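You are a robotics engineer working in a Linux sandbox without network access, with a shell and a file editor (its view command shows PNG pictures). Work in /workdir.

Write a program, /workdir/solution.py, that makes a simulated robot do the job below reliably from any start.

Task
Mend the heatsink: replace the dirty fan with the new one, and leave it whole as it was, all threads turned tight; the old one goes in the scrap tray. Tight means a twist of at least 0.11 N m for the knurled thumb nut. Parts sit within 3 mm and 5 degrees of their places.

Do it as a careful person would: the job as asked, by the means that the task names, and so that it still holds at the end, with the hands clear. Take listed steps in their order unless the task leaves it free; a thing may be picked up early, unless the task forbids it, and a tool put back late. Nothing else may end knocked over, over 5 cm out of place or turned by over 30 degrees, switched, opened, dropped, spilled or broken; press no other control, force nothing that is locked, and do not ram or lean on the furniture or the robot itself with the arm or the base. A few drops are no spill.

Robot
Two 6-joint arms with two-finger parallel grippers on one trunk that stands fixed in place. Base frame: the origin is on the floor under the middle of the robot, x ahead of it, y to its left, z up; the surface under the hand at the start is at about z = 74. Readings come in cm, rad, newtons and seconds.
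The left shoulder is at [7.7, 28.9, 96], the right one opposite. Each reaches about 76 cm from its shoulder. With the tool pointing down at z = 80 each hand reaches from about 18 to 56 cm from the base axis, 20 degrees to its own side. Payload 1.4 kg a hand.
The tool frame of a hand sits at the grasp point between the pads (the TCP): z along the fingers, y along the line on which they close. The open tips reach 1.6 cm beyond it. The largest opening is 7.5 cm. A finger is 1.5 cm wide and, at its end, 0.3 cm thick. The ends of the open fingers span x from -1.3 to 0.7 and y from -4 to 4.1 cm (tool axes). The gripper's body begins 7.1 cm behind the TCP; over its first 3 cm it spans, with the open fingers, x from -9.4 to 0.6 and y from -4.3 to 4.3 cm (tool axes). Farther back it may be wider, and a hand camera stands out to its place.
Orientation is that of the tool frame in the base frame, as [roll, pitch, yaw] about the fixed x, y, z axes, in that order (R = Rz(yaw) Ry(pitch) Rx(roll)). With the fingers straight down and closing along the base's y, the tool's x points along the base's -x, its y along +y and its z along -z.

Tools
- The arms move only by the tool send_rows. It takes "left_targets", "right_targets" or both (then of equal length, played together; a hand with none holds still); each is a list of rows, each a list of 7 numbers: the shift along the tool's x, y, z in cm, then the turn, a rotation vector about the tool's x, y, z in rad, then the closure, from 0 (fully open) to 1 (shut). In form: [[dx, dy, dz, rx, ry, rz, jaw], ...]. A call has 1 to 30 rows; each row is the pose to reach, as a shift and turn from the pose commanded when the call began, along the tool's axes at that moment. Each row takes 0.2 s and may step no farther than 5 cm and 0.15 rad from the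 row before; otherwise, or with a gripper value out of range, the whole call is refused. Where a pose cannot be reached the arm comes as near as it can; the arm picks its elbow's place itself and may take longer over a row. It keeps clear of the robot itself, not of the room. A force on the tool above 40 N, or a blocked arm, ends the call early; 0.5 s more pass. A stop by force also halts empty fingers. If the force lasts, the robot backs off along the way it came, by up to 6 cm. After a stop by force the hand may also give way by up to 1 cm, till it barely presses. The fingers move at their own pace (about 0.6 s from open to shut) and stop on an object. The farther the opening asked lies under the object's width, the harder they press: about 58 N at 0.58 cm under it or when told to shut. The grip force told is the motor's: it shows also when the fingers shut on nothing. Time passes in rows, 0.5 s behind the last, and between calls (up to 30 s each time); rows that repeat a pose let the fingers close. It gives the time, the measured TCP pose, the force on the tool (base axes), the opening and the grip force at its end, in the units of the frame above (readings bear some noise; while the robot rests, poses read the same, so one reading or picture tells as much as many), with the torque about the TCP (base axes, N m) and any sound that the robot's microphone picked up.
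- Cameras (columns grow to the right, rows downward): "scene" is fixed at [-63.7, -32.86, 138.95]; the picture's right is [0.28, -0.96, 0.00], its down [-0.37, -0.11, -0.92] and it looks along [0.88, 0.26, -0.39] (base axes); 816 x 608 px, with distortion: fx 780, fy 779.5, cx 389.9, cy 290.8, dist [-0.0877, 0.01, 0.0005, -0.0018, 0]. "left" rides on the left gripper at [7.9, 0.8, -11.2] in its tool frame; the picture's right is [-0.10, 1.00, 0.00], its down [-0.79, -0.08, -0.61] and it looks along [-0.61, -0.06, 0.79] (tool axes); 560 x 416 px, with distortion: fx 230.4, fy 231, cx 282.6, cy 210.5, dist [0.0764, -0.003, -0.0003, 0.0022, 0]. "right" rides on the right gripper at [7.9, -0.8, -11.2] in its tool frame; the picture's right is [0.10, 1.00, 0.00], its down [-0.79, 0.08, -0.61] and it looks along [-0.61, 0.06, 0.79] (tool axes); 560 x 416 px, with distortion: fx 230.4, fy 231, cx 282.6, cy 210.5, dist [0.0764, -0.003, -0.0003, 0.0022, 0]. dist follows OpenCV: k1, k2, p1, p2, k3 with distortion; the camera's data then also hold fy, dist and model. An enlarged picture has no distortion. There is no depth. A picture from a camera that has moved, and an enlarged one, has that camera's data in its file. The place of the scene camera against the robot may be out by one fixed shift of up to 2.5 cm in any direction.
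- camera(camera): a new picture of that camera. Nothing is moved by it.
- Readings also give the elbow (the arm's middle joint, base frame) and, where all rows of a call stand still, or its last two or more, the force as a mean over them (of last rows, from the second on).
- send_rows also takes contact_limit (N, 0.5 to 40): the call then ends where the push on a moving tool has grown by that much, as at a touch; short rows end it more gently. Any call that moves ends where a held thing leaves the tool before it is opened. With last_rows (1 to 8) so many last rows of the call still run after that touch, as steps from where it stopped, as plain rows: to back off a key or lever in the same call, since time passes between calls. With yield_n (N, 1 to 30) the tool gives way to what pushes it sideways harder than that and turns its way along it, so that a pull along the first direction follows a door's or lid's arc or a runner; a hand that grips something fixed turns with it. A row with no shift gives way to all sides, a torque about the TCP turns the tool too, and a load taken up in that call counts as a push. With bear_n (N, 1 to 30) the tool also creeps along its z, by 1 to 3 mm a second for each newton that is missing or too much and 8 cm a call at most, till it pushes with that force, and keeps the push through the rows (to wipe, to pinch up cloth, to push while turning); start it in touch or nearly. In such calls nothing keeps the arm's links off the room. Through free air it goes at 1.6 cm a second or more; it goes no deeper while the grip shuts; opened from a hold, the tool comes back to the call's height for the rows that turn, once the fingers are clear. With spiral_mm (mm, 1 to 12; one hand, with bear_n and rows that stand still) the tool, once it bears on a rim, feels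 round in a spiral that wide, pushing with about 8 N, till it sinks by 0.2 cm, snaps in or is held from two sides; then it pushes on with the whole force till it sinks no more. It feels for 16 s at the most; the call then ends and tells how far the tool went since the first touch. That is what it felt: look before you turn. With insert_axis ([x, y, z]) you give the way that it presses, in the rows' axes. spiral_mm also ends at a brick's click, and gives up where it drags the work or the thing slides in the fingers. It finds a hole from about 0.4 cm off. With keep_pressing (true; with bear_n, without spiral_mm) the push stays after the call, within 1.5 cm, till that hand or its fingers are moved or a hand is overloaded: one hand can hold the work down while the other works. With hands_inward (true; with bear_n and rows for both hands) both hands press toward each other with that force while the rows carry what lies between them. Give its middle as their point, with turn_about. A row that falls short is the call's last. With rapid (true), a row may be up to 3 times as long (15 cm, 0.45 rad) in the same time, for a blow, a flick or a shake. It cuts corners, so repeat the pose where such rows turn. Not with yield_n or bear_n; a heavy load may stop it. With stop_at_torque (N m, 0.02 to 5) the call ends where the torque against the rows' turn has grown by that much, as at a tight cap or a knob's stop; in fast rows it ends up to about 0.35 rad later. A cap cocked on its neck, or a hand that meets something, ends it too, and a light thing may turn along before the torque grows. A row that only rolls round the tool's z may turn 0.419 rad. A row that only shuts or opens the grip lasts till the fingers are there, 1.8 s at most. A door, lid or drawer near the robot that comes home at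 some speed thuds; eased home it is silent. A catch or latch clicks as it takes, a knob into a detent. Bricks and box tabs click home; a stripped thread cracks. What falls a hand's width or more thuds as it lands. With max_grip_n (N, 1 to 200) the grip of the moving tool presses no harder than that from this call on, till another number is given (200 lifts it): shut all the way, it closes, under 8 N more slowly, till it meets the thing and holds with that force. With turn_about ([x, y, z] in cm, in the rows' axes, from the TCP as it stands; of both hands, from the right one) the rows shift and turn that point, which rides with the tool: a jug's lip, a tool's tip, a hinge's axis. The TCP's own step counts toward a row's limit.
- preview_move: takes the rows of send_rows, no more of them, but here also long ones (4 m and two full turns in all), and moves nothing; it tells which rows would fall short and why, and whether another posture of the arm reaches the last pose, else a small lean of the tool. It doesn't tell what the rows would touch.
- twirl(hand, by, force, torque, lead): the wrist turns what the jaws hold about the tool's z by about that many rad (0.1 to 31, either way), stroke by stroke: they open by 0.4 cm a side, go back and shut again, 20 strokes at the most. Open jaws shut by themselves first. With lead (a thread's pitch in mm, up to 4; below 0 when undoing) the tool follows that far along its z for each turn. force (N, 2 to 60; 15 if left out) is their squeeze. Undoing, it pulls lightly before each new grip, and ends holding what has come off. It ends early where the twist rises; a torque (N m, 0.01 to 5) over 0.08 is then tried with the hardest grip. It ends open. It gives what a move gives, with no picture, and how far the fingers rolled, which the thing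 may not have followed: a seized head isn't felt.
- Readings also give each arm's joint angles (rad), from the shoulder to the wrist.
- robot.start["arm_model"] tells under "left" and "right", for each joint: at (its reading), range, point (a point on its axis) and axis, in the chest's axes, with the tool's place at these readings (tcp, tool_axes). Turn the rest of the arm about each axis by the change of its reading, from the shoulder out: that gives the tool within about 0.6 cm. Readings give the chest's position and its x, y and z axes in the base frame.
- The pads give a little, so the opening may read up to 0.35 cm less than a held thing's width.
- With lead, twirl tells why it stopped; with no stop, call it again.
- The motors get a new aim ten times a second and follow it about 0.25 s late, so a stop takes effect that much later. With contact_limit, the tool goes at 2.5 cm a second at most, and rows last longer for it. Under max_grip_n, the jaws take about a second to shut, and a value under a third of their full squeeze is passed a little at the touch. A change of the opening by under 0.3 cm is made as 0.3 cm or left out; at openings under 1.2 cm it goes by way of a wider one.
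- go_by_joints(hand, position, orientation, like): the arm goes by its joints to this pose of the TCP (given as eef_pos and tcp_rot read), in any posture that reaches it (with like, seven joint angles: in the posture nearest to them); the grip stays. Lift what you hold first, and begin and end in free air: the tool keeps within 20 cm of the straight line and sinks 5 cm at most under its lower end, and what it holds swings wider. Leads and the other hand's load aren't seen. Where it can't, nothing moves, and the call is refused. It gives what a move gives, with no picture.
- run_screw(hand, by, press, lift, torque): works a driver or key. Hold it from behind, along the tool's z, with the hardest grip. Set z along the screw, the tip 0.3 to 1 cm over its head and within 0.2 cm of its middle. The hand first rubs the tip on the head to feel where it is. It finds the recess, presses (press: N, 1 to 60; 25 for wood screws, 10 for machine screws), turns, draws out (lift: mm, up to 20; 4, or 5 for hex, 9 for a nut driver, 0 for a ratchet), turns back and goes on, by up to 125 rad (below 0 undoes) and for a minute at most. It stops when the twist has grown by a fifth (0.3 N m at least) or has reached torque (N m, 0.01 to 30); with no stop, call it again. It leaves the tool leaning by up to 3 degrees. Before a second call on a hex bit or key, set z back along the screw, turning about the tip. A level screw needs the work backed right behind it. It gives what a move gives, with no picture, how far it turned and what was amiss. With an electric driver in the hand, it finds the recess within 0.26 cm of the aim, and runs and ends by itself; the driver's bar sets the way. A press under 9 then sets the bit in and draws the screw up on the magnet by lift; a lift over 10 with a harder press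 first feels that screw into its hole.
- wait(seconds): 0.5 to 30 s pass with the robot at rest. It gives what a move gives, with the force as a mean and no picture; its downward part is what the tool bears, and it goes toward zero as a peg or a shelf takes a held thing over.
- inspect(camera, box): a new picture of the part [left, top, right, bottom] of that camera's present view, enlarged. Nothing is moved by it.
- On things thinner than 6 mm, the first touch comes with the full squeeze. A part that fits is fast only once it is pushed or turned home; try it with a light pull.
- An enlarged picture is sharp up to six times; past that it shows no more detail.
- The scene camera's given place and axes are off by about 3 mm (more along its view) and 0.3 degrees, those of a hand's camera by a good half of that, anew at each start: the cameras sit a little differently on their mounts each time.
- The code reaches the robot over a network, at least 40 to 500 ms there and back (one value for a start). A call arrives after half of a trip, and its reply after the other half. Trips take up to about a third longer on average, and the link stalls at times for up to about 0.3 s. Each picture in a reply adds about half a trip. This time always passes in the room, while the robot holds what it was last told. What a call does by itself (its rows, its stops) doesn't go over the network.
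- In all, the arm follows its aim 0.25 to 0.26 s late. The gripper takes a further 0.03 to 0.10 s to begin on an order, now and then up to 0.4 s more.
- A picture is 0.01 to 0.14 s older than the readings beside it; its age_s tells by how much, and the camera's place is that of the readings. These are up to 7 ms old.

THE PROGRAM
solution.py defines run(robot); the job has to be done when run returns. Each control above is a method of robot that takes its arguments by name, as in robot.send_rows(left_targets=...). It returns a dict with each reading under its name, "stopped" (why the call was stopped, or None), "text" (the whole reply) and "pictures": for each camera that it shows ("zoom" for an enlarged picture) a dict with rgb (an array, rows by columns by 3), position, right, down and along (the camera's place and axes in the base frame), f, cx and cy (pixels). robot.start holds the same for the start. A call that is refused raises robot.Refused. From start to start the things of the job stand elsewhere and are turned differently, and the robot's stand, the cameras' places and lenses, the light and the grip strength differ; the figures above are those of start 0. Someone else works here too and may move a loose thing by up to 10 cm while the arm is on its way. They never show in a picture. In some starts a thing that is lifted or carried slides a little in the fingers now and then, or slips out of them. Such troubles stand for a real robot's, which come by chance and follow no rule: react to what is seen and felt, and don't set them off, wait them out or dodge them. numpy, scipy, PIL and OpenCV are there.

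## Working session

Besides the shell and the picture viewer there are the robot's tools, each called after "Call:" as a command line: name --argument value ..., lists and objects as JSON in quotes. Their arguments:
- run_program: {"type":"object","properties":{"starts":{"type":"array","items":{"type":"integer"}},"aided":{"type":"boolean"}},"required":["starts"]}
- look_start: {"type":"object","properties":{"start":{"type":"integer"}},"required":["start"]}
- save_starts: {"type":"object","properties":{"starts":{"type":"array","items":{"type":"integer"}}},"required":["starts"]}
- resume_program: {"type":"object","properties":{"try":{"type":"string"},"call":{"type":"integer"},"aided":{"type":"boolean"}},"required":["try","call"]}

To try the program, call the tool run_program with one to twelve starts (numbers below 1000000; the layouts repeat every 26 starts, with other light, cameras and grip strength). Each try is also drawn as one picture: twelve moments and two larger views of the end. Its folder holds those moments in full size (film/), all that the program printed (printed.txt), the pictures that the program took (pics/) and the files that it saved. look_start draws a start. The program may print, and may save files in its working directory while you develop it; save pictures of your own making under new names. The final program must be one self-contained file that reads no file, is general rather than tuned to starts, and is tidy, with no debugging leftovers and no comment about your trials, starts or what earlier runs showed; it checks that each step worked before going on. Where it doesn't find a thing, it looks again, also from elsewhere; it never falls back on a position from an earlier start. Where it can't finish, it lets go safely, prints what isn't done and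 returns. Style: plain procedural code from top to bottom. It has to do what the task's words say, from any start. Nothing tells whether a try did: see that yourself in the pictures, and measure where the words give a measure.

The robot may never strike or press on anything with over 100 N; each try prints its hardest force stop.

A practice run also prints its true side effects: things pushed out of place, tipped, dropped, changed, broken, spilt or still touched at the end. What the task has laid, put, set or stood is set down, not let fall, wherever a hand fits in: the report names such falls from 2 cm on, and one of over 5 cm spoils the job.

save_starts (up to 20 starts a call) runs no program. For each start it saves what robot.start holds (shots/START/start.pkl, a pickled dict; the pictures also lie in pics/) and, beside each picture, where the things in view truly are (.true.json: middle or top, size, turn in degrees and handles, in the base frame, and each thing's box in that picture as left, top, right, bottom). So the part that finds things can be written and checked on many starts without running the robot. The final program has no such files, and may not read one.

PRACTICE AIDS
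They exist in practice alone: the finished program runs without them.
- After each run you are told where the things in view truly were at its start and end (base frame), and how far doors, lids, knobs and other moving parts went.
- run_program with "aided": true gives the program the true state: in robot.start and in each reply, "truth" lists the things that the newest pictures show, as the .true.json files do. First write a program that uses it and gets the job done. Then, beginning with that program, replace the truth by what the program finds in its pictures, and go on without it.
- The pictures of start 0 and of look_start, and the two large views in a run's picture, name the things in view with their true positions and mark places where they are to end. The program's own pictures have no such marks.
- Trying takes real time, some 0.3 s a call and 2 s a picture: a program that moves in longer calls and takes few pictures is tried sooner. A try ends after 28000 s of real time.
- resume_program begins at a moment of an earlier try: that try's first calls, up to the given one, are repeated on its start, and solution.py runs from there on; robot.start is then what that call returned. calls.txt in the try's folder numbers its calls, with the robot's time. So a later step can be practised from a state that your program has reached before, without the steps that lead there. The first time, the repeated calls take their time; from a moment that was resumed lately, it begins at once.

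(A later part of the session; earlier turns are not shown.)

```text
truly, at the start (base frame, cm): new fan middle [27.5, -21.1, 75.2], turned -49.0 degrees; dust filter middle [45.3, -15.6, 82.6], turned -135.0 degrees; wire guard middle [45.3, -15.6, 83.4], turned -135.0 degrees; knurled thumb nut middle [45.3, -12.0, 84.1], turned -135.0 degrees; knurled thumb nut middle [45.3, -19.1, 84.1], turned -135.0 degrees; dirty fan middle [45.3, -15.6, 81.0], turned -135.0 degrees; cool scrap top [56.9, -1.1, 74.4], turned -135.0 degrees; brown parts box lid flap middle [27.6, -38.2, 74.1], turned to 0.0 degrees (shut 90.0, open 0.0); ribbed parts rest middle [40.7, -33.6, 74.6], turned -135.0 degrees; copper heatsink middle [45.3, -15.6, 78.9], turned -135.0 degrees; brown parts box left lid wing middle [13.7, -37.0, 74.1], turned to 0.0 degrees (shut 90.0, open 0.0); brown parts box lid middle [21.0, -44.7, 74.1], turned to 0.0 degrees (shut 90.0, open 0.0); scrap tray middle [56.9, -1.1, 75.7], turned -135.0 degrees; brown parts box right lid wing middle [28.8, -52.0, 74.1], turned to 0.0 degrees (shut 90.0, open 0.0); brown parts box right back ear middle [22.4, -59.9, 74.1], turned to 0.0 degrees (shut 90.0, open 0.0)
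truly, at the end (base frame, cm): new fan middle [45.2, -15.5, 81.0], turned -135.0 degrees; dust filter middle [45.2, -15.5, 82.6], turned -134.0 degrees; wire guard middle [45.2, -15.5, 83.4], turned -135.0 degrees; knurled thumb nut middle [45.2, -12.0, 84.1], turned 171.0 degrees; knurled thumb nut middle [45.3, -19.1, 84.1], turned -147.0 degrees; dirty fan middle [57.1, -1.0, 75.6], turned -135.0 degrees; cool scrap top [56.9, -1.1, 74.4], turned -135.0 degrees; brown parts box lid flap middle [27.6, -38.2, 74.1], turned to 0.0 degrees (shut 90.0, open 0.0); brown parts box lid middle [21.0, -44.7, 74.1], turned to 0.0 degrees (shut 90.0, open 0.0); brown parts box left lid wing middle [13.7, -37.0, 74.1], turned to 0.0 degrees (shut 90.0, open 0.0); ribbed parts rest middle [40.7, -33.6, 74.6], turned -135.0 degrees; brown parts box right lid wing middle [28.8, -52.0, 74.1], turned to 0.0 degrees (shut 90.0, open 0.0); brown parts box back wall middle [14.2, -51.6, 74.1], turned to -0.0 degrees (shut 90.0, open 0.0); door middle [44.0, 65.2, 99.9], turned to 0.0 degrees (shut 0.0, open 100.0); brown parts box right back ear middle [22.4, -59.9, 74.1], turned to 0.0 degrees (shut 90.0, open 0.0); door lever middle [64.4, 44.8, 102.1], turned to -0.0 degrees (shut 0.0, open 40.0)
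truly, parts that move: brown parts box lid flap turns from 90 (shut) to 0 (open) degrees: 0 at the start, 0 to 0 on the way, 0 at the end; brown parts box left lid wing turns from 90 (shut) to 0 (open) degrees: 0 at the start, 0 to 0 on the way, 0 at the end; brown parts box lid turns from 90 (shut) to 0 (open) degrees: 0 at the start, 0 to 0 on the way, 0 at the end; brown parts box right lid wing turns from 90 (shut) to 0 (open) degrees: 0 at the start, 0 to 0 on the way, 0 at the end; brown parts box right back ear turns from 90 (shut) to 0 (open) degrees: 0 at the start, 0 to 0 on the way, 0 at the end; brown parts box back wall turns from 90 (shut) to 0 (open) degrees: -0 at the start, -0 to -0 on the way, -0 at the end; door turns from 0 (shut) to 100 (open) degrees: 0 at the start, 0 to 0 on the way, 0 at the end; door lever turns from 0 (shut) to 40 (open) degrees: -0 at the start, -0 to -0 on the way, -0 at the end
Trying again: the second nut has not taken the thread

start 406: the program ran to its end; ended at 1933 s after 985 calls; force stops 0; side effects: none; picture: runs/091_start406/film.png
truly, at the start (base frame, cm): new fan middle [20.7, -7.3, 75.2], turned -130.0 degrees; dust filter middle [38.2, -1.4, 82.6], turned -135.0 degrees; wire guard middle [38.2, -1.4, 83.4], turned -135.0 degrees; knurled thumb nut middle [38.2, 2.1, 84.1], turned -135.0 degrees; knurled thumb nut middle [38.2, -4.9, 84.1], turned -135.0 degrees; dirty fan middle [38.2, -1.4, 81.0], turned -135.0 degrees; cool scrap top [49.9, 13.1, 74.4], turned -135.0 degrees; copper heatsink middle [38.2, -1.4, 78.9], turned -135.0 degrees; ribbed parts rest middle [33.6, -19.4, 74.6], turned -135.0 degrees; scrap tray middle [49.9, 13.1, 75.7], turned -135.0 degrees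; brown parts box lid flap middle [20.5, -24.0, 74.1], turned to 0.0 degrees (shut 90.0, open 0.0); brown parts box lid middle [14.0, -30.6, 74.1], turned to 0.0 degrees (shut 90.0, open 0.0); brown parts box right lid wing middle [21.7, -37.9, 74.1], turned to 0.0 degrees (shut 90.0, open 0.0); brown parts box back wall middle [7.1, -37.4, 74.1], turned to -0.0 degrees (shut 90.0, open 0.0); brown parts box right back ear middle [15.3, -45.7, 74.1], turned to 0.0 degrees (shut 90.0, open 0.0); leaflet middle [69.8, -18.5, 87.3], turned -125.0 degrees
truly, at the end (base frame, cm): new fan middle [38.2, -1.4, 81.0], turned -135.0 degrees; dust filter middle [38.2, -1.4, 82.6], turned -135.0 degrees; wire guard middle [38.2, -1.4, 83.4], turned -135.0 degrees; knurled thumb nut middle [38.2, 2.1, 84.1], turned -171.0 degrees; knurled thumb nut middle [38.2, -4.9, 84.1], turned 177.0 degrees; dirty fan middle [49.8, 13.1, 75.6], turned -135.0 degrees; cool scrap top [49.9, 13.1, 74.4], turned -135.0 degrees; brown parts box right lid wing middle [21.7, -37.9, 74.1], turned to 0.0 degrees (shut 90.0, open 0.0); brown parts box lid flap middle [20.5, -24.0, 74.1], turned to 0.0 degrees (shut 90.0, open 0.0); brown parts box lid middle [14.0, -30.6, 74.1], turned to 0.0 degrees (shut 90.0, open 0.0); brown parts box right back ear middle [15.3, -45.7, 74.1], turned to 0.0 degrees (shut 90.0, open 0.0); ribbed parts rest middle [33.6, -19.4, 74.6], turned -135.0 degrees; brown parts box back wall middle [7.1, -37.4, 74.1], turned to -0.0 degrees (shut 90.0, open 0.0); leaflet middle [23.6, -68.1, 87.3], turned -135.0 degrees; door lever middle [57.3, 58.9, 102.1], turned to -0.0 degrees (shut 0.0, open 40.0); brown parts box right side middle [8.2, -53.0, 74.1], turned to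 0.0 degrees (shut 90.0, open 0.0)
truly, parts that move: brown parts box lid flap turns from 90 (shut) to 0 (open) degrees: 0 at the start, 0 to 0 on the way, 0 at the end; brown parts box lid turns from 90 (shut) to 0 (open) degrees: 0 at the start, 0 to 0 on the way, 0 at the end; brown parts box right lid wing turns from 90 (shut) to 0 (open) degrees: 0 at the start, 0 to 0 on the way, 0 at the end; brown parts box back wall turns from 90 (shut) to 0 (open) degrees: -0 at the start, -0 to -0 on the way, -0 at the end; brown parts box right back ear turns from 90 (shut) to 0 (open) degrees: 0 at the start, 0 to 0 on the way, 0 at the end; brown parts box right side turns from 90 (shut) to 0 (open) degrees: 0 at the start, 0 to 0 on the way, 0 at the end; door lever turns from 0 (shut) to 40 (open) degrees: -0 at the start, -0 to -0 on the way, -0 at the end; door turns from 0 (shut) to 100 (open) degrees: 0 at the start, 0 to 0 on the way, 0 at the end
Trying again: the second nut has not taken the thread

start 407: the program ran to its end; ended at 1888 s after 1044 calls; force stops 0; side effects: none; picture: runs/091_start407/film.png
truly, at the start (base frame, cm): new fan middle [27.9, -5.2, 75.2], turned -51.0 degrees; dust filter middle [45.3, -1.4, 82.6], turned -135.0 degrees; wire guard middle [45.3, -1.4, 83.4], turned -135.0 degrees; knurled thumb nut middle [45.3, 2.1, 84.1], turned -135.0 degrees; knurled thumb nut middle [45.3, -4.9, 84.1], turned -135.0 degrees; dirty fan middle [45.3, -1.4, 81.0], turned -135.0 degrees; cool scrap top [56.9, 13.1, 74.4], turned -135.0 degrees; copper heatsink middle [45.3, -1.4, 78.9], turned -135.0 degrees; brown parts box lid flap middle [27.6, -24.0, 74.1], turned to 0.0 degrees (shut 90.0, open 0.0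); ribbed parts rest middle [40.7, -19.4, 74.6], turned -135.0 degrees; brown parts box lid middle [21.0, -30.6, 74.1], turned to 0.0 degrees (shut 90.0, open 0.0); brown parts box left lid wing middle [13.7, -22.8, 74.1], turned to 0.0 degrees (shut 90.0, open 0.0); scrap tray middle [56.9, 13.1, 75.7], turned -135.0 degrees; brown parts box right lid wing middle [28.8, -37.9, 74.1], turned to 0.0 degrees (shut 90.0, open 0.0); brown parts box back wall middle [14.2, -37.4, 74.1], turned to -0.0 degrees (shut 90.0, open 0.0); brown parts box right back ear middle [22.4, -45.7, 74.1], turned to 0.0 degrees (shut 90.0, open 0.0)
truly, at the end (base frame, cm): new fan middle [45.4, -1.4, 81.0], turned -135.0 degrees; dust filter middle [45.3, -1.4, 82.6], turned -135.0 degrees; wire guard middle [45.3, -1.5, 83.4], turned -135.0 degrees; knurled thumb nut middle [45.3, 2.1, 84.1], turned 139.0 degrees; knurled thumb nut middle [45.3, -5.0, 84.1], turned 169.0 degrees; dirty fan middle [57.0, 13.0, 75.6], turned -135.0 degrees; cool scrap top [56.9, 13.1, 74.4], turned -135.0 degrees; brown parts box right lid wing middle [28.8, -37.9, 74.1], turned to 0.0 degrees (shut 90.0, open 0.0); brown parts box lid middle [21.0, -30.6, 74.1], turned to 0.0 degrees (shut 90.0, open 0.0); brown parts box right back ear middle [22.4, -45.7, 74.1], turned to 0.0 degrees (shut 90.0, open 0.0); brown parts box lid flap middle [27.6, -24.0, 74.1], turned to 0.0 degrees (shut 90.0, open 0.0); brown parts box back wall middle [14.2, -37.4, 74.1], turned to -0.0 degrees (shut 90.0, open 0.0); brown parts box left lid wing middle [13.7, -22.8, 74.1], turned to 0.0 degrees (shut 90.0, open 0.0); brown parts box right side middle [15.2, -53.0, 74.1], turned to 0.0 degrees (shut 90.0, open 0.0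); brown parts box middle [7.0, -44.7, 74.1], turned -45.0 degrees; ribbed parts rest middle [40.7, -19.4, 74.6], turned -135.0 degrees
truly, parts that move: brown parts box lid flap turns from 90 (shut) to 0 (open) degrees: 0 at the start, 0 to 0 on the way, 0 at the end; brown parts box lid turns from 90 (shut) to 0 (open) degrees: 0 at the start, 0 to 0 on the way, 0 at the end; brown parts box left lid wing turns from 90 (shut) to 0 (open) degrees: 0 at the start, 0 to 0 on the way, 0 at the end; brown parts box right lid wing turns from 90 (shut) to 0 (open) degrees: 0 at the start, 0 to 0 on the way, 0 at the end; brown parts box back wall turns from 90 (shut) to 0 (open) degrees: -0 at the start, -0 to -0 on the way, -0 at the end; brown parts box right back ear turns from 90 (shut) to 0 (open) degrees: 0 at the start, 0 to 0 on the way, 0 at the end; brown parts box right side turns from 90 (shut) to 0 (open) degrees: 0 at the start, 0 to 0 on the way, 0 at the end; door lever turns from 0 (shut) to 40 (open) degrees: -0 at the start, -0 to -0 on the way, -0 at the end
Trying again: the fingers did not close well on the guard

start 408: the program ran to its end; ended at 1982 s after 1097 calls; force stops 0; side effects: none; picture: runs/091_start408/film.png
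truly, at the start (base frame, cm): new fan middle [21.6, -22.0, 75.2], turned 116.0 degrees; dust filter middle [41.7, -12.0, 82.6], turned -135.0 degrees; wire guard middle [41.7, -12.0, 83.4], turned -135.0 degrees; knurled thumb nut middle [41.7, -8.5, 84.1], turned -135.0 degrees; knurled thumb nut middle [41.7, -15.6, 84.1], turned -135.0 degrees; dirty fan middle [41.7, -12.0, 81.0], turned -135.0 degrees; cool scrap top [53.4, 2.5, 74.4], turned -135.0 degrees; ribbed parts rest middle [37.1, -30.1, 74.6], turned -135.0 degrees; brown parts box lid flap middle [24.0, -34.6, 74.1], turned to 0.0 degrees (shut 90.0, open 0.0); copper heatsink middle [41.7, -12.0, 78.9], turned -135.0 degrees; brown parts box lid middle [17.5, -41.2, 74.1], turned to 0.0 degrees (shut 90.0, open 0.0); scrap tray middle [53.4, 2.5, 75.7], turned -135.0 degrees; brown parts box right lid wing middle [25.3, -48.5, 74.1], turned to 0.0 degrees (shut 90.0, open 0.0); leaflet middle [66.5, -17.1, 87.3], turned -131.0 degrees; brown parts box back wall middle [10.6, -48.0, 74.1], turned to -0.0 degrees (shut 90.0, open 0.0); brown parts box right back ear middle [18.9, -56.4, 74.1], turned to 0.0 degrees (shut 90.0, open 0.0)
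truly, at the end (base frame, cm): new fan middle [41.7, -12.0, 81.0], turned -135.0 degrees; dust filter middle [41.7, -12.0, 82.6], turned 135.0 degrees; wire guard middle [41.7, -12.0, 83.4], turned -135.0 degrees; knurled thumb nut middle [41.7, -8.5, 84.1], turned -147.0 degrees; knurled thumb nut middle [41.7, -15.5, 84.1], turned 26.0 degrees; dirty fan middle [53.3, 2.2, 75.6], turned -135.0 degrees; cool scrap top [53.4, 2.5, 74.4], turned -135.0 degrees; brown parts box lid flap middle [24.0, -34.6, 74.1], turned to 0.0 degrees (shut 90.0, open 0.0); ribbed parts rest middle [37.1, -30.1, 74.6], turned -135.0 degrees; brown parts box lid middle [17.5, -41.2, 74.1], turned to 0.0 degrees (shut 90.0, open 0.0); brown parts box right lid wing middle [25.3, -48.5, 74.1], turned to 0.0 degrees (shut 90.0, open 0.0); brown parts box back wall middle [10.6, -48.0, 74.1], turned to -0.0 degrees (shut 90.0, open 0.0); door middle [40.4, 68.7, 99.9], turned to 0.0 degrees (shut 0.0, open 100.0); brown parts box right back ear middle [18.9, -56.4, 74.1], turned to 0.0 degrees (shut 90.0, open 0.0); door lever middle [60.9, 48.3, 102.1], turned to -0.0 degrees (shut 0.0, open 40.0); copper heatsink middle [41.7, -12.0, 78.9], turned -135.0 degrees
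truly, parts that move: brown parts box lid flap turns from 90 (shut) to 0 (open) degrees: 0 at the start, 0 to 0 on the way, 0 at the end; brown parts box lid turns from 90 (shut) to 0 (open) degrees: 0 at the start, 0 to 0 on the way, 0 at the end; brown parts box right lid wing turns from 90 (shut) to 0 (open) degrees: 0 at the start, 0 to 0 on the way, 0 at the end; brown parts box back wall turns from 90 (shut) to 0 (open) degrees: -0 at the start, -0 to -0 on the way, -0 at the end; brown parts box right back ear turns from 90 (shut) to 0 (open) degrees: 0 at the start, 0 to 0 on the way, 0 at the end; brown parts box left lid wing turns from 90 (shut) to 0 (open) degrees: 0 at the start, 0 to 0 on the way, 0 at the end; door turns from 0 (shut) to 100 (open) degrees: 0 at the start, 0 to 0 on the way, 0 at the end; door lever turns from 0 (shut) to 40 (open) degrees: -0 at the start, -0 to -0 on the way, -0 at the end
Trying again: stopped in row 17 (right hand): the held thing left the tool; the commanded pose is now the measured one
Trying again: the second nut is not where it was
Trying again: stopped in row 17 (right hand): the held thing left the tool; the commanded pose is now the measured one

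start 409: the program ran to its end; ended at 2198 s after 1172 calls; force stops 0; side effects: none; picture: runs/091_start409/film.png
truly, at the start (base frame, cm): new fan middle [27.3, -12.2, 75.2], turned 137.0 degrees; dust filter middle [45.3, -1.4, 82.6], turned -135.0 degrees; wire guard middle [45.3, -1.4, 83.4], turned -135.0 degrees; knurled thumb nut middle [45.3, 2.1, 84.1], turned -135.0 degrees; knurled thumb nut middle [45.3, -4.9, 84.1], turned -135.0 degrees; dirty fan middle [45.3, -1.4, 81.0], turned -135.0 degrees; cool scrap top [56.9, 13.1, 74.4], turned -135.0 degrees; ribbed parts rest middle [40.7, -19.4, 74.6], turned -135.0 degrees; brown parts box lid flap middle [27.6, -24.0, 74.1], turned to 0.0 degrees (shut 90.0, open 0.0); copper heatsink middle [45.3, -1.4, 78.9], turned -135.0 degrees; brown parts box left lid wing middle [13.7, -22.8, 74.1], turned to 0.0 degrees (shut 90.0, open 0.0); brown parts box lid middle [21.0, -30.6, 74.1], turned to 0.0 degrees (shut 90.0, open 0.0); scrap tray middle [56.9, 13.1, 75.7], turned -135.0 degrees; brown parts box right lid wing middle [28.8, -37.9, 74.1], turned to 0.0 degrees (shut 90.0, open 0.0); brown parts box back wall middle [14.2, -37.4, 74.1], turned to -0.0 degrees (shut 90.0, open 0.0); leaflet middle [62.4, -32.9, 87.3], turned -140.0 degrees
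truly, at the end (base frame, cm): new fan middle [45.2, -1.4, 81.0], turned -135.0 degrees; dust filter middle [45.2, -1.5, 82.6], turned -135.0 degrees; wire guard middle [45.2, -1.5, 83.4], turned -135.0 degrees; knurled thumb nut middle [45.2, 2.1, 84.1], turned -175.0 degrees; knurled thumb nut middle [45.3, -4.9, 84.1], turned -84.0 degrees; dirty fan middle [56.9, 13.1, 75.6], turned -135.0 degrees; cool scrap top [56.9, 13.1, 74.4], turned -135.0 degrees; brown parts box right lid wing middle [28.8, -37.9, 74.1], turned to 0.0 degrees (shut 90.0, open 0.0); brown parts box right back ear middle [22.4, -45.7, 74.1], turned to 0.0 degrees (shut 90.0, open 0.0); brown parts box lid middle [21.0, -30.6, 74.1], turned to 0.0 degrees (shut 90.0, open 0.0); brown parts box back wall middle [14.2, -37.4, 74.1], turned to -0.0 degrees (shut 90.0, open 0.0); brown parts box lid flap middle [27.6, -24.0, 74.1], turned to 0.0 degrees (shut 90.0, open 0.0); brown parts box right side middle [15.2, -53.0, 74.1], turned to 0.0 degrees (shut 90.0, open 0.0); brown parts box left lid wing middle [13.7, -22.8, 74.1], turned to 0.0 degrees (shut 90.0, open 0.0); brown parts box middle [7.0, -44.7, 74.1], turned -45.0 degrees; leaflet middle [30.7, -68.1, 87.3], turned -135.0 degrees
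truly, parts that move: brown parts box lid flap turns from 90 (shut) to 0 (open) degrees: 0 at the start, 0 to 0 on the way, 0 at the end; brown parts box left lid wing turns from 90 (shut) to 0 (open) degrees: 0 at the start, 0 to 0 on the way, 0 at the end; brown parts box lid turns from 90 (shut) to 0 (open) degrees: 0 at the start, 0 to 0 on the way, 0 at the end; brown parts box right lid wing turns from 90 (shut) to 0 (open) degrees: 0 at the start, 0 to 0 on the way, 0 at the end; brown parts box back wall turns from 90 (shut) to 0 (open) degrees: -0 at the start, -0 to -0 on the way, -0 at the end; brown parts box right back ear turns from 90 (shut) to 0 (open) degrees: 0 at the start, 0 to 0 on the way, 0 at the end; brown parts box right side turns from 90 (shut) to 0 (open) degrees: 0 at the start, 0 to 0 on the way, 0 at the end; door lever turns from 0 (shut) to 40 (open) degrees: -0 at the start, -0 to -0 on the way, -0 at the end

start 410: the program ran to its end; ended at 1878 s after 1041 calls; force stops 0; side effects: none; picture: runs/091_start410/film.png
truly, at the start (base frame, cm): new fan middle [27.8, -17.3, 75.2], turned -138.0 degrees; dust filter middle [45.3, -8.5, 82.6], turned -135.0 degrees; wire guard middle [45.3, -8.5, 83.4], turned -135.0 degrees; knurled thumb nut middle [45.3, -4.9, 84.1], turned -135.0 degrees; knurled thumb nut middle [45.3, -12.0, 84.1], turned -135.0 degrees; dirty fan middle [45.3, -8.5, 81.0], turned -135.0 degrees; cool scrap top [56.9, 6.0, 74.4], turned -135.0 degrees; ribbed parts rest middle [40.7, -26.5, 74.6], turned -135.0 degrees; brown parts box lid flap middle [27.6, -31.1, 74.1], turned to 0.0 degrees (shut 90.0, open 0.0); copper heatsink middle [45.3, -8.5, 78.9], turned -135.0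 degrees; brown parts box lid middle [21.0, -37.6, 74.1], turned to 0.0 degrees (shut 90.0, open 0.0); brown parts box left lid wing middle [13.7, -29.9, 74.1], turned to 0.0 degrees (shut 90.0, open 0.0); brown parts box right lid wing middle [28.8, -45.0, 74.1], turned to 0.0 degrees (shut 90.0, open 0.0); brown parts box back wall middle [14.2, -44.5, 74.1], turned to -0.0 degrees (shut 90.0, open 0.0); scrap tray middle [56.9, 6.0, 75.7], turned -135.0 degrees; leaflet middle [66.3, -35.6, 87.3], turned -138.0 degrees
truly, at the end (base frame, cm): new fan middle [45.3, -8.4, 81.0], turned -135.0 degrees; dust filter middle [45.2, -8.5, 82.6], turned -135.0 degrees; wire guard middle [45.2, -8.5, 83.4], turned -135.0 degrees; knurled thumb nut middle [45.3, -5.0, 84.1], turned -176.0 degrees; knurled thumb nut middle [45.2, -12.0, 84.1], turned -138.0 degrees; dirty fan middle [56.9, 5.9, 75.6], turned -135.0 degrees; cool scrap top [56.9, 6.0, 74.4], turned -135.0 degrees; brown parts box lid flap middle [27.6, -31.1, 74.1], turned to 0.0 degrees (shut 90.0, open 0.0); brown parts box lid middle [21.0, -37.6, 74.1], turned to 0.0 degrees (shut 90.0, open 0.0); brown parts box right lid wing middle [28.8, -45.0, 74.1], turned to 0.0 degrees (shut 90.0, open 0.0); brown parts box left lid wing middle [13.7, -29.9, 74.1], turned to 0.0 degrees (shut 90.0, open 0.0); brown parts box back wall middle [14.2, -44.5, 74.1], turned to -0.0 degrees (shut 90.0, open 0.0); ribbed parts rest middle [40.7, -26.5, 74.6], turned -135.0 degrees; brown parts box right back ear middle [22.4, -52.8, 74.1], turned to 0.0 degrees (shut 90.0, open 0.0); brown parts box middle [7.0, -51.7, 74.1], turned -45.0 degrees; brown parts box right side middle [15.2, -60.0, 74.1], turned to 0.0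 degrees (shut 90.0, open 0.0)
truly, parts that move: brown parts box lid flap turns from 90 (shut) to 0 (open) degrees: 0 at the start, 0 to 0 on the way, 0 at the end; brown parts box lid turns from 90 (shut) to 0 (open) degrees: 0 at the start, 0 to 0 on the way, 0 at the end; brown parts box left lid wing turns from 90 (shut) to 0 (open) degrees: 0 at the start, 0 to 0 on the way, 0 at the end; brown parts box right lid wing turns from 90 (shut) to 0 (open) degrees: 0 at the start, 0 to 0 on the way, 0 at the end; brown parts box back wall turns from 90 (shut) to 0 (open) degrees: -0 at the start, -0 to -0 on the way, -0 at the end; brown parts box right back ear turns from 90 (shut) to 0 (open) degrees: 0 at the start, 0 to 0 on the way, 0 at the end; brown parts box right side turns from 90 (shut) to 0 (open) degrees: 0 at the start, 0 to 0 on the way, 0 at the end; door turns from 0 (shut) to 100 (open) degrees: 0 at the start, 0 to 0 on the way, 0 at the end

start 411: the program ran to its end; ended at 1734 s after 1010 calls; force stops 0; side effects: none; picture: runs/091_start411/film.png
truly, at the start (base frame, cm): new fan middle [23.2, -7.6, 75.2], turned 139.0 degrees; dust filter middle [38.2, -1.4, 82.6], turned -135.0 degrees; wire guard middle [38.2, -1.4, 83.4], turned -135.0 degrees; knurled thumb nut middle [38.2, 2.1, 84.1], turned -135.0 degrees; knurled thumb nut middle [38.2, -4.9, 84.1], turned -135.0 degrees; dirty fan middle [38.2, -1.4, 81.0], turned -135.0 degrees; cool scrap top [49.9, 13.1, 74.4], turned -135.0 degrees; ribbed parts rest middle [33.6, -19.4, 74.6], turned -135.0 degrees; copper heatsink middle [38.2, -1.4, 78.9], turned -135.0 degrees; brown parts box lid flap middle [20.5, -24.0, 74.1], turned to 0.0 degrees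 (shut 90.0, open 0.0); scrap tray middle [49.9, 13.1, 75.7], turned -135.0 degrees; brown parts box lid middle [14.0, -30.6, 74.1], turned to 0.0 degrees (shut 90.0, open 0.0); brown parts box right lid wing middle [21.7, -37.9, 74.1], turned to 0.0 degrees (shut 90.0, open 0.0); leaflet middle [61.2, -21.0, 87.3], turned -135.0 degrees
truly, at the end (base frame, cm): new fan middle [38.2, -1.4, 81.0], turned -135.0 degrees; dust filter middle [38.2, -1.4, 82.6], turned -135.0 degrees; wire guard middle [38.2, -1.4, 83.4], turned -135.0 degrees; knurled thumb nut middle [38.2, 2.1, 84.1], turned -155.0 degrees; knurled thumb nut middle [38.2, -5.0, 84.1], turned -151.0 degrees; dirty fan middle [49.9, 13.3, 75.6], turned -135.0 degrees; cool scrap top [49.9, 13.1, 74.4], turned -135.0 degrees; brown parts box right lid wing middle [21.7, -37.9, 74.1], turned to 0.0 degrees (shut 90.0, open 0.0); brown parts box lid flap middle [20.5, -24.0, 74.1], turned to 0.0 degrees (shut 90.0, open 0.0); brown parts box lid middle [14.0, -30.6, 74.1], turned to 0.0 degrees (shut 90.0, open 0.0); ribbed parts rest middle [33.6, -19.5, 74.6], turned -135.0 degrees; door lever middle [57.3, 58.9, 102.1], turned to -0.0 degrees (shut 0.0, open 40.0); leaflet middle [23.6, -68.1, 87.3], turned -135.0 degrees; leaflet middle [61.2, -21.0, 87.3], turned -135.0 degrees; scrap tray middle [49.9, 13.1, 75.7], turned -135.0 degrees; door middle [36.9, 79.3, 99.9], turned to 0.0 degrees (shut 0.0, open 100.0)
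truly, parts that move: brown parts box lid flap turns from 90 (shut) to 0 (open) degrees: 0 at the start, 0 to 0 on the way, 0 at the end; brown parts box lid turns from 90 (shut) to 0 (open) degrees: 0 at the start, 0 to 0 on the way, 0 at the end; brown parts box right lid wing turns from 90 (shut) to 0 (open) degrees: 0 at the start, 0 to 0 on the way, 0 at the end; brown parts box right back ear turns from 90 (shut) to 0 (open) degrees: 0 at the start, 0 to 0 on the way, 0 at the end; door turns from 0 (shut) to 100 (open) degrees: 0 at the start, 0 to 0 on the way, 0 at the end; door lever turns from 0 (shut) to 40 (open) degrees: -0 at the start, -0 to -0 on the way, -0 at the end; brown parts box back wall turns from 90 (shut) to 0 (open) degrees: -0 at the start, -0 to -0 on the way, -0 at the end; brown parts box right side turns from 90 (shut) to 0 (open) degrees: 0 at the start, 0 to 0 on the way, 0 at the end
Trying again: the second nut has not taken the thread

start 416: the program ran to its end; ended at 1712 s after 1024 calls; force stops 0; side effects: none; picture: runs/091_start416/film.png
truly, at the start (base frame, cm): new fan middle [20.5, -9.7, 75.2], turned -87.0 degrees; dust filter middle [38.2, -1.4, 82.6], turned -135.0 degrees; wire guard middle [38.2, -1.4, 83.4], turned -135.0 degrees; knurled thumb nut middle [38.2, 2.1, 84.1], turned -135.0 degrees; knurled thumb nut middle [38.2, -4.9, 84.1], turned -135.0 degrees; dirty fan middle [38.2, -1.4, 81.0], turned -135.0 degrees; cool scrap top [49.8, 13.1, 74.4], turned -135.0 degrees; copper heatsink middle [38.2, -1.4, 78.9], turned -135.0 degrees; ribbed parts rest middle [33.6, -19.4, 74.6], turned -135.0 degrees; brown parts box lid flap middle [20.5, -24.0, 74.1], turned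 to 0.0 degrees (shut 90.0, open 0.0); scrap tray middle [49.8, 13.1, 75.7], turned -135.0 degrees; brown parts box lid middle [14.0, -30.6, 74.1], turned to 0.0 degrees (shut 90.0, open 0.0); brown parts box right lid wing middle [21.7, -37.9, 74.1], turned to 0.0 degrees (shut 90.0, open 0.0); leaflet middle [58.7, -33.9, 87.3], turned -141.0 degrees
truly, at the end (base frame, cm): new fan middle [38.2, -1.4, 81.0], turned -135.0 degrees; dust filter middle [38.2, -1.4, 82.6], turned -135.0 degrees; wire guard middle [38.2, -1.4, 83.4], turned -135.0 degrees; knurled thumb nut middle [38.2, 2.2, 84.1], turned -161.0 degrees; knurled thumb nut middle [38.2, -4.9, 84.1], turned -174.0 degrees; dirty fan middle [49.6, 13.3, 75.6], turned -135.0 degrees; cool scrap top [49.8, 13.1, 74.4], turned -135.0 degrees; brown parts box right lid wing middle [21.7, -37.9, 74.1], turned to 0.0 degrees (shut 90.0, open 0.0); brown parts box lid flap middle [20.5, -24.0, 74.1], turned to 0.0 degrees (shut 90.0, open 0.0); brown parts box lid middle [14.0, -30.6, 74.1], turned to 0.0 degrees (shut 90.0, open 0.0); brown parts box right back ear middle [15.4, -45.7, 74.1], turned to 0.0 degrees (shut 90.0, open 0.0); ribbed parts rest middle [33.6, -19.4, 74.6], turned -135.0 degrees; leaflet middle [58.7, -33.9, 87.3], turned -141.0 degrees; leaflet middle [23.6, -68.1, 87.3], turned -135.0 degrees; door lever middle [57.3, 58.9, 102.1], turned to -0.0 degrees (shut 0.0, open 40.0); brown parts box right side middle [8.2, -53.0, 74.1], turned to 0.0 degrees (shut 90.0, open 0.0)
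truly, parts that move: brown parts box lid flap turns from 90 (shut) to 0 (open) degrees: 0 at the start, 0 to 0 on the way, 0 at the end; brown parts box lid turns from 90 (shut) to 0 (open) degrees: 0 at the start, 0 to 0 on the way, 0 at the end; brown parts box right lid wing turns from 90 (shut) to 0 (open) degrees: 0 at the start, 0 to 0 on the way, 0 at the end; brown parts box right front ear turns from 90 (shut) to 0 (open) degrees: -0 at the start, -0 to -0 on the way, -0 at the end; brown parts box right back ear turns from 90 (shut) to 0 (open) degrees: 0 at the start, 0 to 0 on the way, 0 at the end; door lever turns from 0 (shut) to 40 (open) degrees: -0 at the start, -0 to -0 on the way, -0 at the end; door turns from 0 (shut) to 100 (open) degrees: 0 at the start, 0 to 0 on the way, 0 at the end; brown parts box back wall turns from 90 (shut) to 0 (open) degrees: -0 at the start, -0 to -0 on the way, -0 at the end

start 424: the program ran to its end; ended at 1773 s after 1030 calls; force stops 0; side effects: none; picture: runs/091_start424/film.png
truly, at the start (base frame, cm): new fan middle [25.4, -2.7, 75.2], turned -25.0 degrees; dust filter middle [41.7, 2.1, 82.6], turned -135.0 degrees; wire guard middle [41.7, 2.1, 83.4], turned -135.0 degrees; knurled thumb nut middle [41.7, 5.7, 84.1], turned -135.0 degrees; knurled thumb nut middle [41.7, -1.4, 84.1], turned -135.0 degrees; dirty fan middle [41.7, 2.1, 81.0], turned -135.0 degrees; cool scrap top [53.4, 16.6, 74.4], turned -135.0 degrees; brown parts box lid flap middle [24.0, -20.5, 74.1], turned to 0.0 degrees (shut 90.0, open 0.0); ribbed parts rest middle [37.1, -15.9, 74.6], turned -135.0 degrees; copper heatsink middle [41.7, 2.1, 78.9], turned -135.0 degrees; brown parts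 box lid middle [17.5, -27.0, 74.1], turned to 0.0 degrees (shut 90.0, open 0.0); scrap tray middle [53.4, 16.6, 75.7], turned -135.0 degrees; brown parts box right lid wing middle [25.3, -34.3, 74.1], turned to 0.0 degrees (shut 90.0, open 0.0); brown parts box back wall middle [10.7, -33.9, 74.1], turned to -0.0 degrees (shut 90.0, open 0.0); brown parts box right back ear middle [18.9, -42.2, 74.1], turned to 0.0 degrees (shut 90.0, open 0.0)
truly, at the end (base frame, cm): new fan middle [41.7, 2.1, 81.0], turned -135.0 degrees; dust filter middle [41.7, 2.1, 82.6], turned -135.0 degrees; wire guard middle [41.6, 2.1, 83.4], turned -135.0 degrees; knurled thumb nut middle [41.7, 5.6, 84.1], turned 131.0 degrees; knurled thumb nut middle [41.7, -1.4, 84.1], turned -175.0 degrees; dirty fan middle [53.1, 16.7, 75.6], turned -136.0 degrees; cool scrap top [53.4, 16.6, 74.4], turned -135.0 degrees; brown parts box right lid wing middle [25.3, -34.3, 74.1], turned to 0.0 degrees (shut 90.0, open 0.0); brown parts box right back ear middle [18.9, -42.2, 74.1], turned to 0.0 degrees (shut 90.0, open 0.0); brown parts box lid middle [17.5, -27.0, 74.1], turned to 0.0 degrees (shut 90.0, open 0.0); brown parts box lid flap middle [24.0, -20.5, 74.1], turned to 0.0 degrees (shut 90.0, open 0.0); brown parts box back wall middle [10.7, -33.9, 74.1], turned to -0.0 degrees (shut 90.0, open 0.0); leaflet middle [27.1, -64.6, 87.3], turned -135.0 degrees; brown parts box right side middle [11.7, -49.4, 74.1], turned to 0.0 degrees (shut 90.0, open 0.0); ribbed parts rest middle [37.1, -15.9, 74.6], turned -135.0 degrees; scrap tray middle [53.4, 16.6, 75.7], turned -135.0 degrees
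truly, parts that move: brown parts box lid flap turns from 90 (shut) to 0 (open) degrees: 0 at the start, 0 to 0 on the way, 0 at the end; brown parts box lid turns from 90 (shut) to 0 (open) degrees: 0 at the start, 0 to 0 on the way, 0 at the end; brown parts box right lid wing turns from 90 (shut) to 0 (open) degrees: 0 at the start, 0 to 0 on the way, 0 at the end; brown parts box back wall turns from 90 (shut) to 0 (open) degrees: -0 at the start, -0 to -0 on the way, -0 at the end; brown parts box right back ear turns from 90 (shut) to 0 (open) degrees: 0 at the start, 0 to 0 on the way, 0 at the end; brown parts box right side turns from 90 (shut) to 0 (open) degrees: 0 at the start, 0 to 0 on the way, 0 at the end; door lever turns from 0 (shut) to 40 (open) degrees: -0 at the start, -0 to -0 on the way, -0 at the end; brown parts box left lid wing turns from 90 (shut) to 0 (open) degrees: 0 at the start, 0 to 0 on the way, 0 at the end
Trying again: the new fan is not where it was
```

```bash
cd /workdir; md5sum solution.py old/final_ctx17.py; sed -n 120,224p src/g_nuts.py; grep -h "twist.*@" runs/*/notes.txt | cut -c1-60,200- | tail -0; for f in $(grep -l "twist.*@" runs/*/notes.txt | tail -8); do echo $f; grep "twist.*@" $f | awk '{s=""; for(i=(NF>16?NF-15:1);i<=NF;i++) s=s" "$i; print s}'; done
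```

```text
2a87351695f0054e976f0bd9b9995b2f  solution.py
2a87351695f0054e976f0bd9b9995b2f  old/final_ctx17.py
    move(arm, nut_grip(arm, name, 2.0, span), 0.3)
    remember(name, where(arm) @ held)
    see_sink(arm)


def take_off_nut(name):
    find('sink')
    find(name)
    if S['things'][name]['mounted']:
        unscrew(name)
    stand(name)


def start_nut(name):
    """Sets a nut on its stud, gives it a first stroke under a light push and tries it with a light pull."""
    def facing_to(turn):
        """The nut on its seat, turned so that the hand stands turn degrees from the arm's bearing."""
        tool = place_of('sink') @ nut_seat(name) @ inv(arm['held'])
        return nut_seat(name) @ spin(bearing(arm, tool[:3, 3]) + turn - heading(arm, tool))

    def reached(turn):
        return effort(arm, place_of('sink') @ facing_to(turn) @ inv(arm['held']), 3.6, ('sink',), 2) < 30

    arm, _ = fetch(name, 'sink', [(0, nut_seat(name) @ spin(a)) for a in range(0, 360, 45)])
    first = next((a for a in range(80, -41, -15) if reached(a)), 0)
    last = next((a for a in range(first, -100, -15) if not reached(a - 15)), -100)
    goal = facing_to(first)
    thread_on(arm, goal, 0.65, 0.11)
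    pivot = place_of('sink') @ up(goal, FREE_RISE - 0.5)
    stroke = [pivot @ spin(-a) @ inv(arm['held']) for a in np.linspace(0, first - last, 25)]
    send(arm, [aim(arm, T) for T in stroke[1:]])
    DBG['peck'](load_on_sink(arm), goal)
    if comes_away(arm, up(stroke[-1], 1.35)):
        raise RuntimeError('the %s has not taken the thread' % name)
    move(arm, up(stroke[-1], 0.3), 0.3)
    let_go(arm, place_of('sink') @ nut_seat(name, FREE_RISE - PITCH / 2), mounted=True)


def run_down(arm, name, span, rise):
    """Turns a nut down to its seat with a grip that slips before it strains the thread; None if it will not go."""
    heights, step = [], PITCH * span / 180
    while len(heights) < 3 or heights[-3] - heights[-1] > 1.4 * step or heights[-1] > 0.14:
        if len(heights) > 6 and heights[-7] - heights[-1] < step:
            return None
        rise = reach_nut(arm, name, rise, span)
        heights.append(rise)
        grip_nut(arm, name, 15)
        send(arm, swing(arm, name, rise - (0.5 if rise > 0.3 else 0.1), span, -span))
        DBG['stroke'](rise)
        swing_back(arm, name, rise, -span, span)
    return rise


def twist_at_rest(arm):
    """The wrist's twist about the vertical, as a mean of four readings."""
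    return np.mean([call('wait', seconds=0.5)[arm['name'] + '_torque'][2] for _ in range(4)])


def regrip(arm, name, rise, a, b, depth):
    """Swings the open hand from a to b, takes the nut with the hardest grip and bears on it."""
    swing_back(arm, name, rise, a, b)
    reach_nut(arm, name, rise, b)
    grip_nut(arm, name, 200)
    return bear_on_nut(arm, name, b, depth)


def tighten(arm, name, span, rise, slack):
    """Eases a seated nut back by slack degrees, turns it home in small steps and tells whether it came tight:
    the twist has to grow evenly, by well over what is asked for. A sudden rise is only a catch on the guard."""
    for back in range(slack, 0, -2 * span):
        start = max(span - back, -span)
        send(arm, swing(arm, name, regrip(arm, name, rise, span, start, 0.55), start, span))
    twists, turn, tight = [], span, False
    while 6 * len(twists) < slack + 500:
        if not twists or turn - 6 < -span:
            low, turn = regrip(arm, name, rise, turn, span, 0.25), span
        turn -= 6
        move(arm, nut_grip(arm, name, low, turn))
        twists.append(twist_at_rest(arm))
        DBG['step twist'](arm, name, turn, twists[-1])
        if len(twists) > 8:
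            *before, now = twists[-5:] - np.median(twists[1:8])
            sudden = now > max(before[1:]) + 0.08
            if sudden or now > 1.4 * TIGHT:
                tight = not sudden and np.mean(before) > 0.6 * TIGHT
                break
    DBG['twist'](np.median(twists[1:8]), tight)
    swing_back(arm, name, rise, turn, span)
    return tight


def put_on_nut(name):
    find('sink')
    find_upright(name)
    if needs_new_grip(name):
        stand(name)
    if not S['things'][name]['mounted']:
        start_nut(name)
    arm, span, rise = come_to_nut(name, 1)
    rise = run_down(arm, name, span, rise)
    if rise is None:
        unscrew(name)
        raise RuntimeError('the %s does not run down' % name)
    if not any(tighten(arm, name, span, rise, slack) for slack in (130, 250, 370)):
        raise RuntimeError('the %s does not come tight' % name)
runs/082_start374/notes.txt
 [55] twist -0.03 17s@-36 20s@-29
runs/083_start374/notes.txt
 twist 0.03 1s@-33 2s 2s 0s 1s@-2 1s 0s 3s 4s@29 5s 3s 22s@47 19s@47 9s@47
 16s@25 17s@26 24s@27 22s@28 10s@28 22s@29 24s@30 18s@30 19s@30 21s@31 17s@31 11s@31 21s@32 20s@33 13s@33 16s@33
 21s@37 19s@37 10s@37 22s@38 23s@39 18s@39 20s@39 24s@40 21s@41 12s@41 23s@42 22s@42 12s@42 18s@43 23s@44 16s@44
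 13s@47 26s@47 29s@48 21s@48 17s@48 29s@49 24s@49 11s@49 28s@49 28s@50 9s@50 25s@50 28s@50 15s@50 18s@50 26s@51
runs/084_start374/notes.txt
 4s 2s 3s@-110 -1s 3s 1s 4s@-78 4s 4s 8s@-55 10s@-47 13s@-40 10s@-35 11s@-34 13s@-27 17s@-20
 3@-117 4 4 4 4@-85 3 4 3 5@-54 6 3 13s@-31 12s@-30 14s@-25 17s@-19 20s@-12
 4@-114 3 3 4 3@-83 3 4 6 5@-50 4 6 10s@-27 10s@-23 9s@-23 14s@-18 20s@-12
 2s -1s -1s@-82 2s 6s 7s 7s@-51 9s@-42 12s@-35 12s@-28 14s@-22 9s@-22 14s@-19 14s@-12 19s@-6 18s@-2
 0.04 -3s@-89 -2s 2s 3s 6s@-58 6s 10s@-43 9s@-35 12s@-28 5s 12s@-24 15s@-17 15s@-10 18s@-5 16s@-2
 [723] twist 0.00 2s@-62 3s 3s 4s 6s@-31 7s 12s@-16 14s@-9 11s@-7 16s@-2 18s@5 20s@11
 [818] twist 0.02 2s@-63 -2s 2s 2s 6s@-33 6s 10s@-18 11s@-10 13s@-9 13s@-2 17s@5 20s@12
 [915] twist 0.02 -1s@-89 5s 4s 4s 6s@-58 10s@-50 12s@-43 14s@-35 17s@-28 9s@-27 16s@-24 19s@-17
 3s 3s 4s 2s@-84 4s 4s 4s 7s@-53 8s 11s@-38 13s@-31 12s@-31 14s@-25 15s@-19 18s@-12 20s@-6
runs/085_start366/notes.txt
 3@-88 2 5 4 10 7 9 7 12@-47 12@-42 16@-38 16@-32 11@-32 12@-32 16@-30 19@-25
 2 4 2 5 2@-60 6 5 6 6 11 12@-27 15@-22 15@-17 17@-12 16@-6 22@-1
runs/085_start374/notes.txt
 3 3 1 3@-47 4 5 6 8 10 10 12@-12 13@-7 14@-2 15@3 17@9 19@14
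 4 3 3@-79 2 6 6 8 9 14@-44 12@-39 14@-33 16@-27 16@-23 18@-17 18@-12 19@-7
runs/085_start375/notes.txt
 4 3 4 4 6@-30 8 11 10 12@-7 11 13@4 14@7 10@7 16@11 16@16 19@21
 5 5 4 5 7 8@-134 7 9 12@-116 13@-110 14@-105 15@-99 16@-93 14@-87 18@-82 21@-77
runs/085_start377/notes.txt
 3 3 1 4 2 2@-11 5 7 9 11 8 13@23 15@29 15@34 16@40 19@45
 3 1 3 5 4@-54 4 4 4 12@-30 10 12@-19 14@-14 15@-8 17@-3 16@2 19@7
runs/085_start378/notes.txt
 4 4 5 4 3 7 10 8@-29 8 11 13@-12 14@-6 15@0 16@6 18@12 21@17
 1 2 2@-66 2 2 1 4 6 6 6 9@-20 12@-14 14@-8 14@-3 15@3 17@8
```

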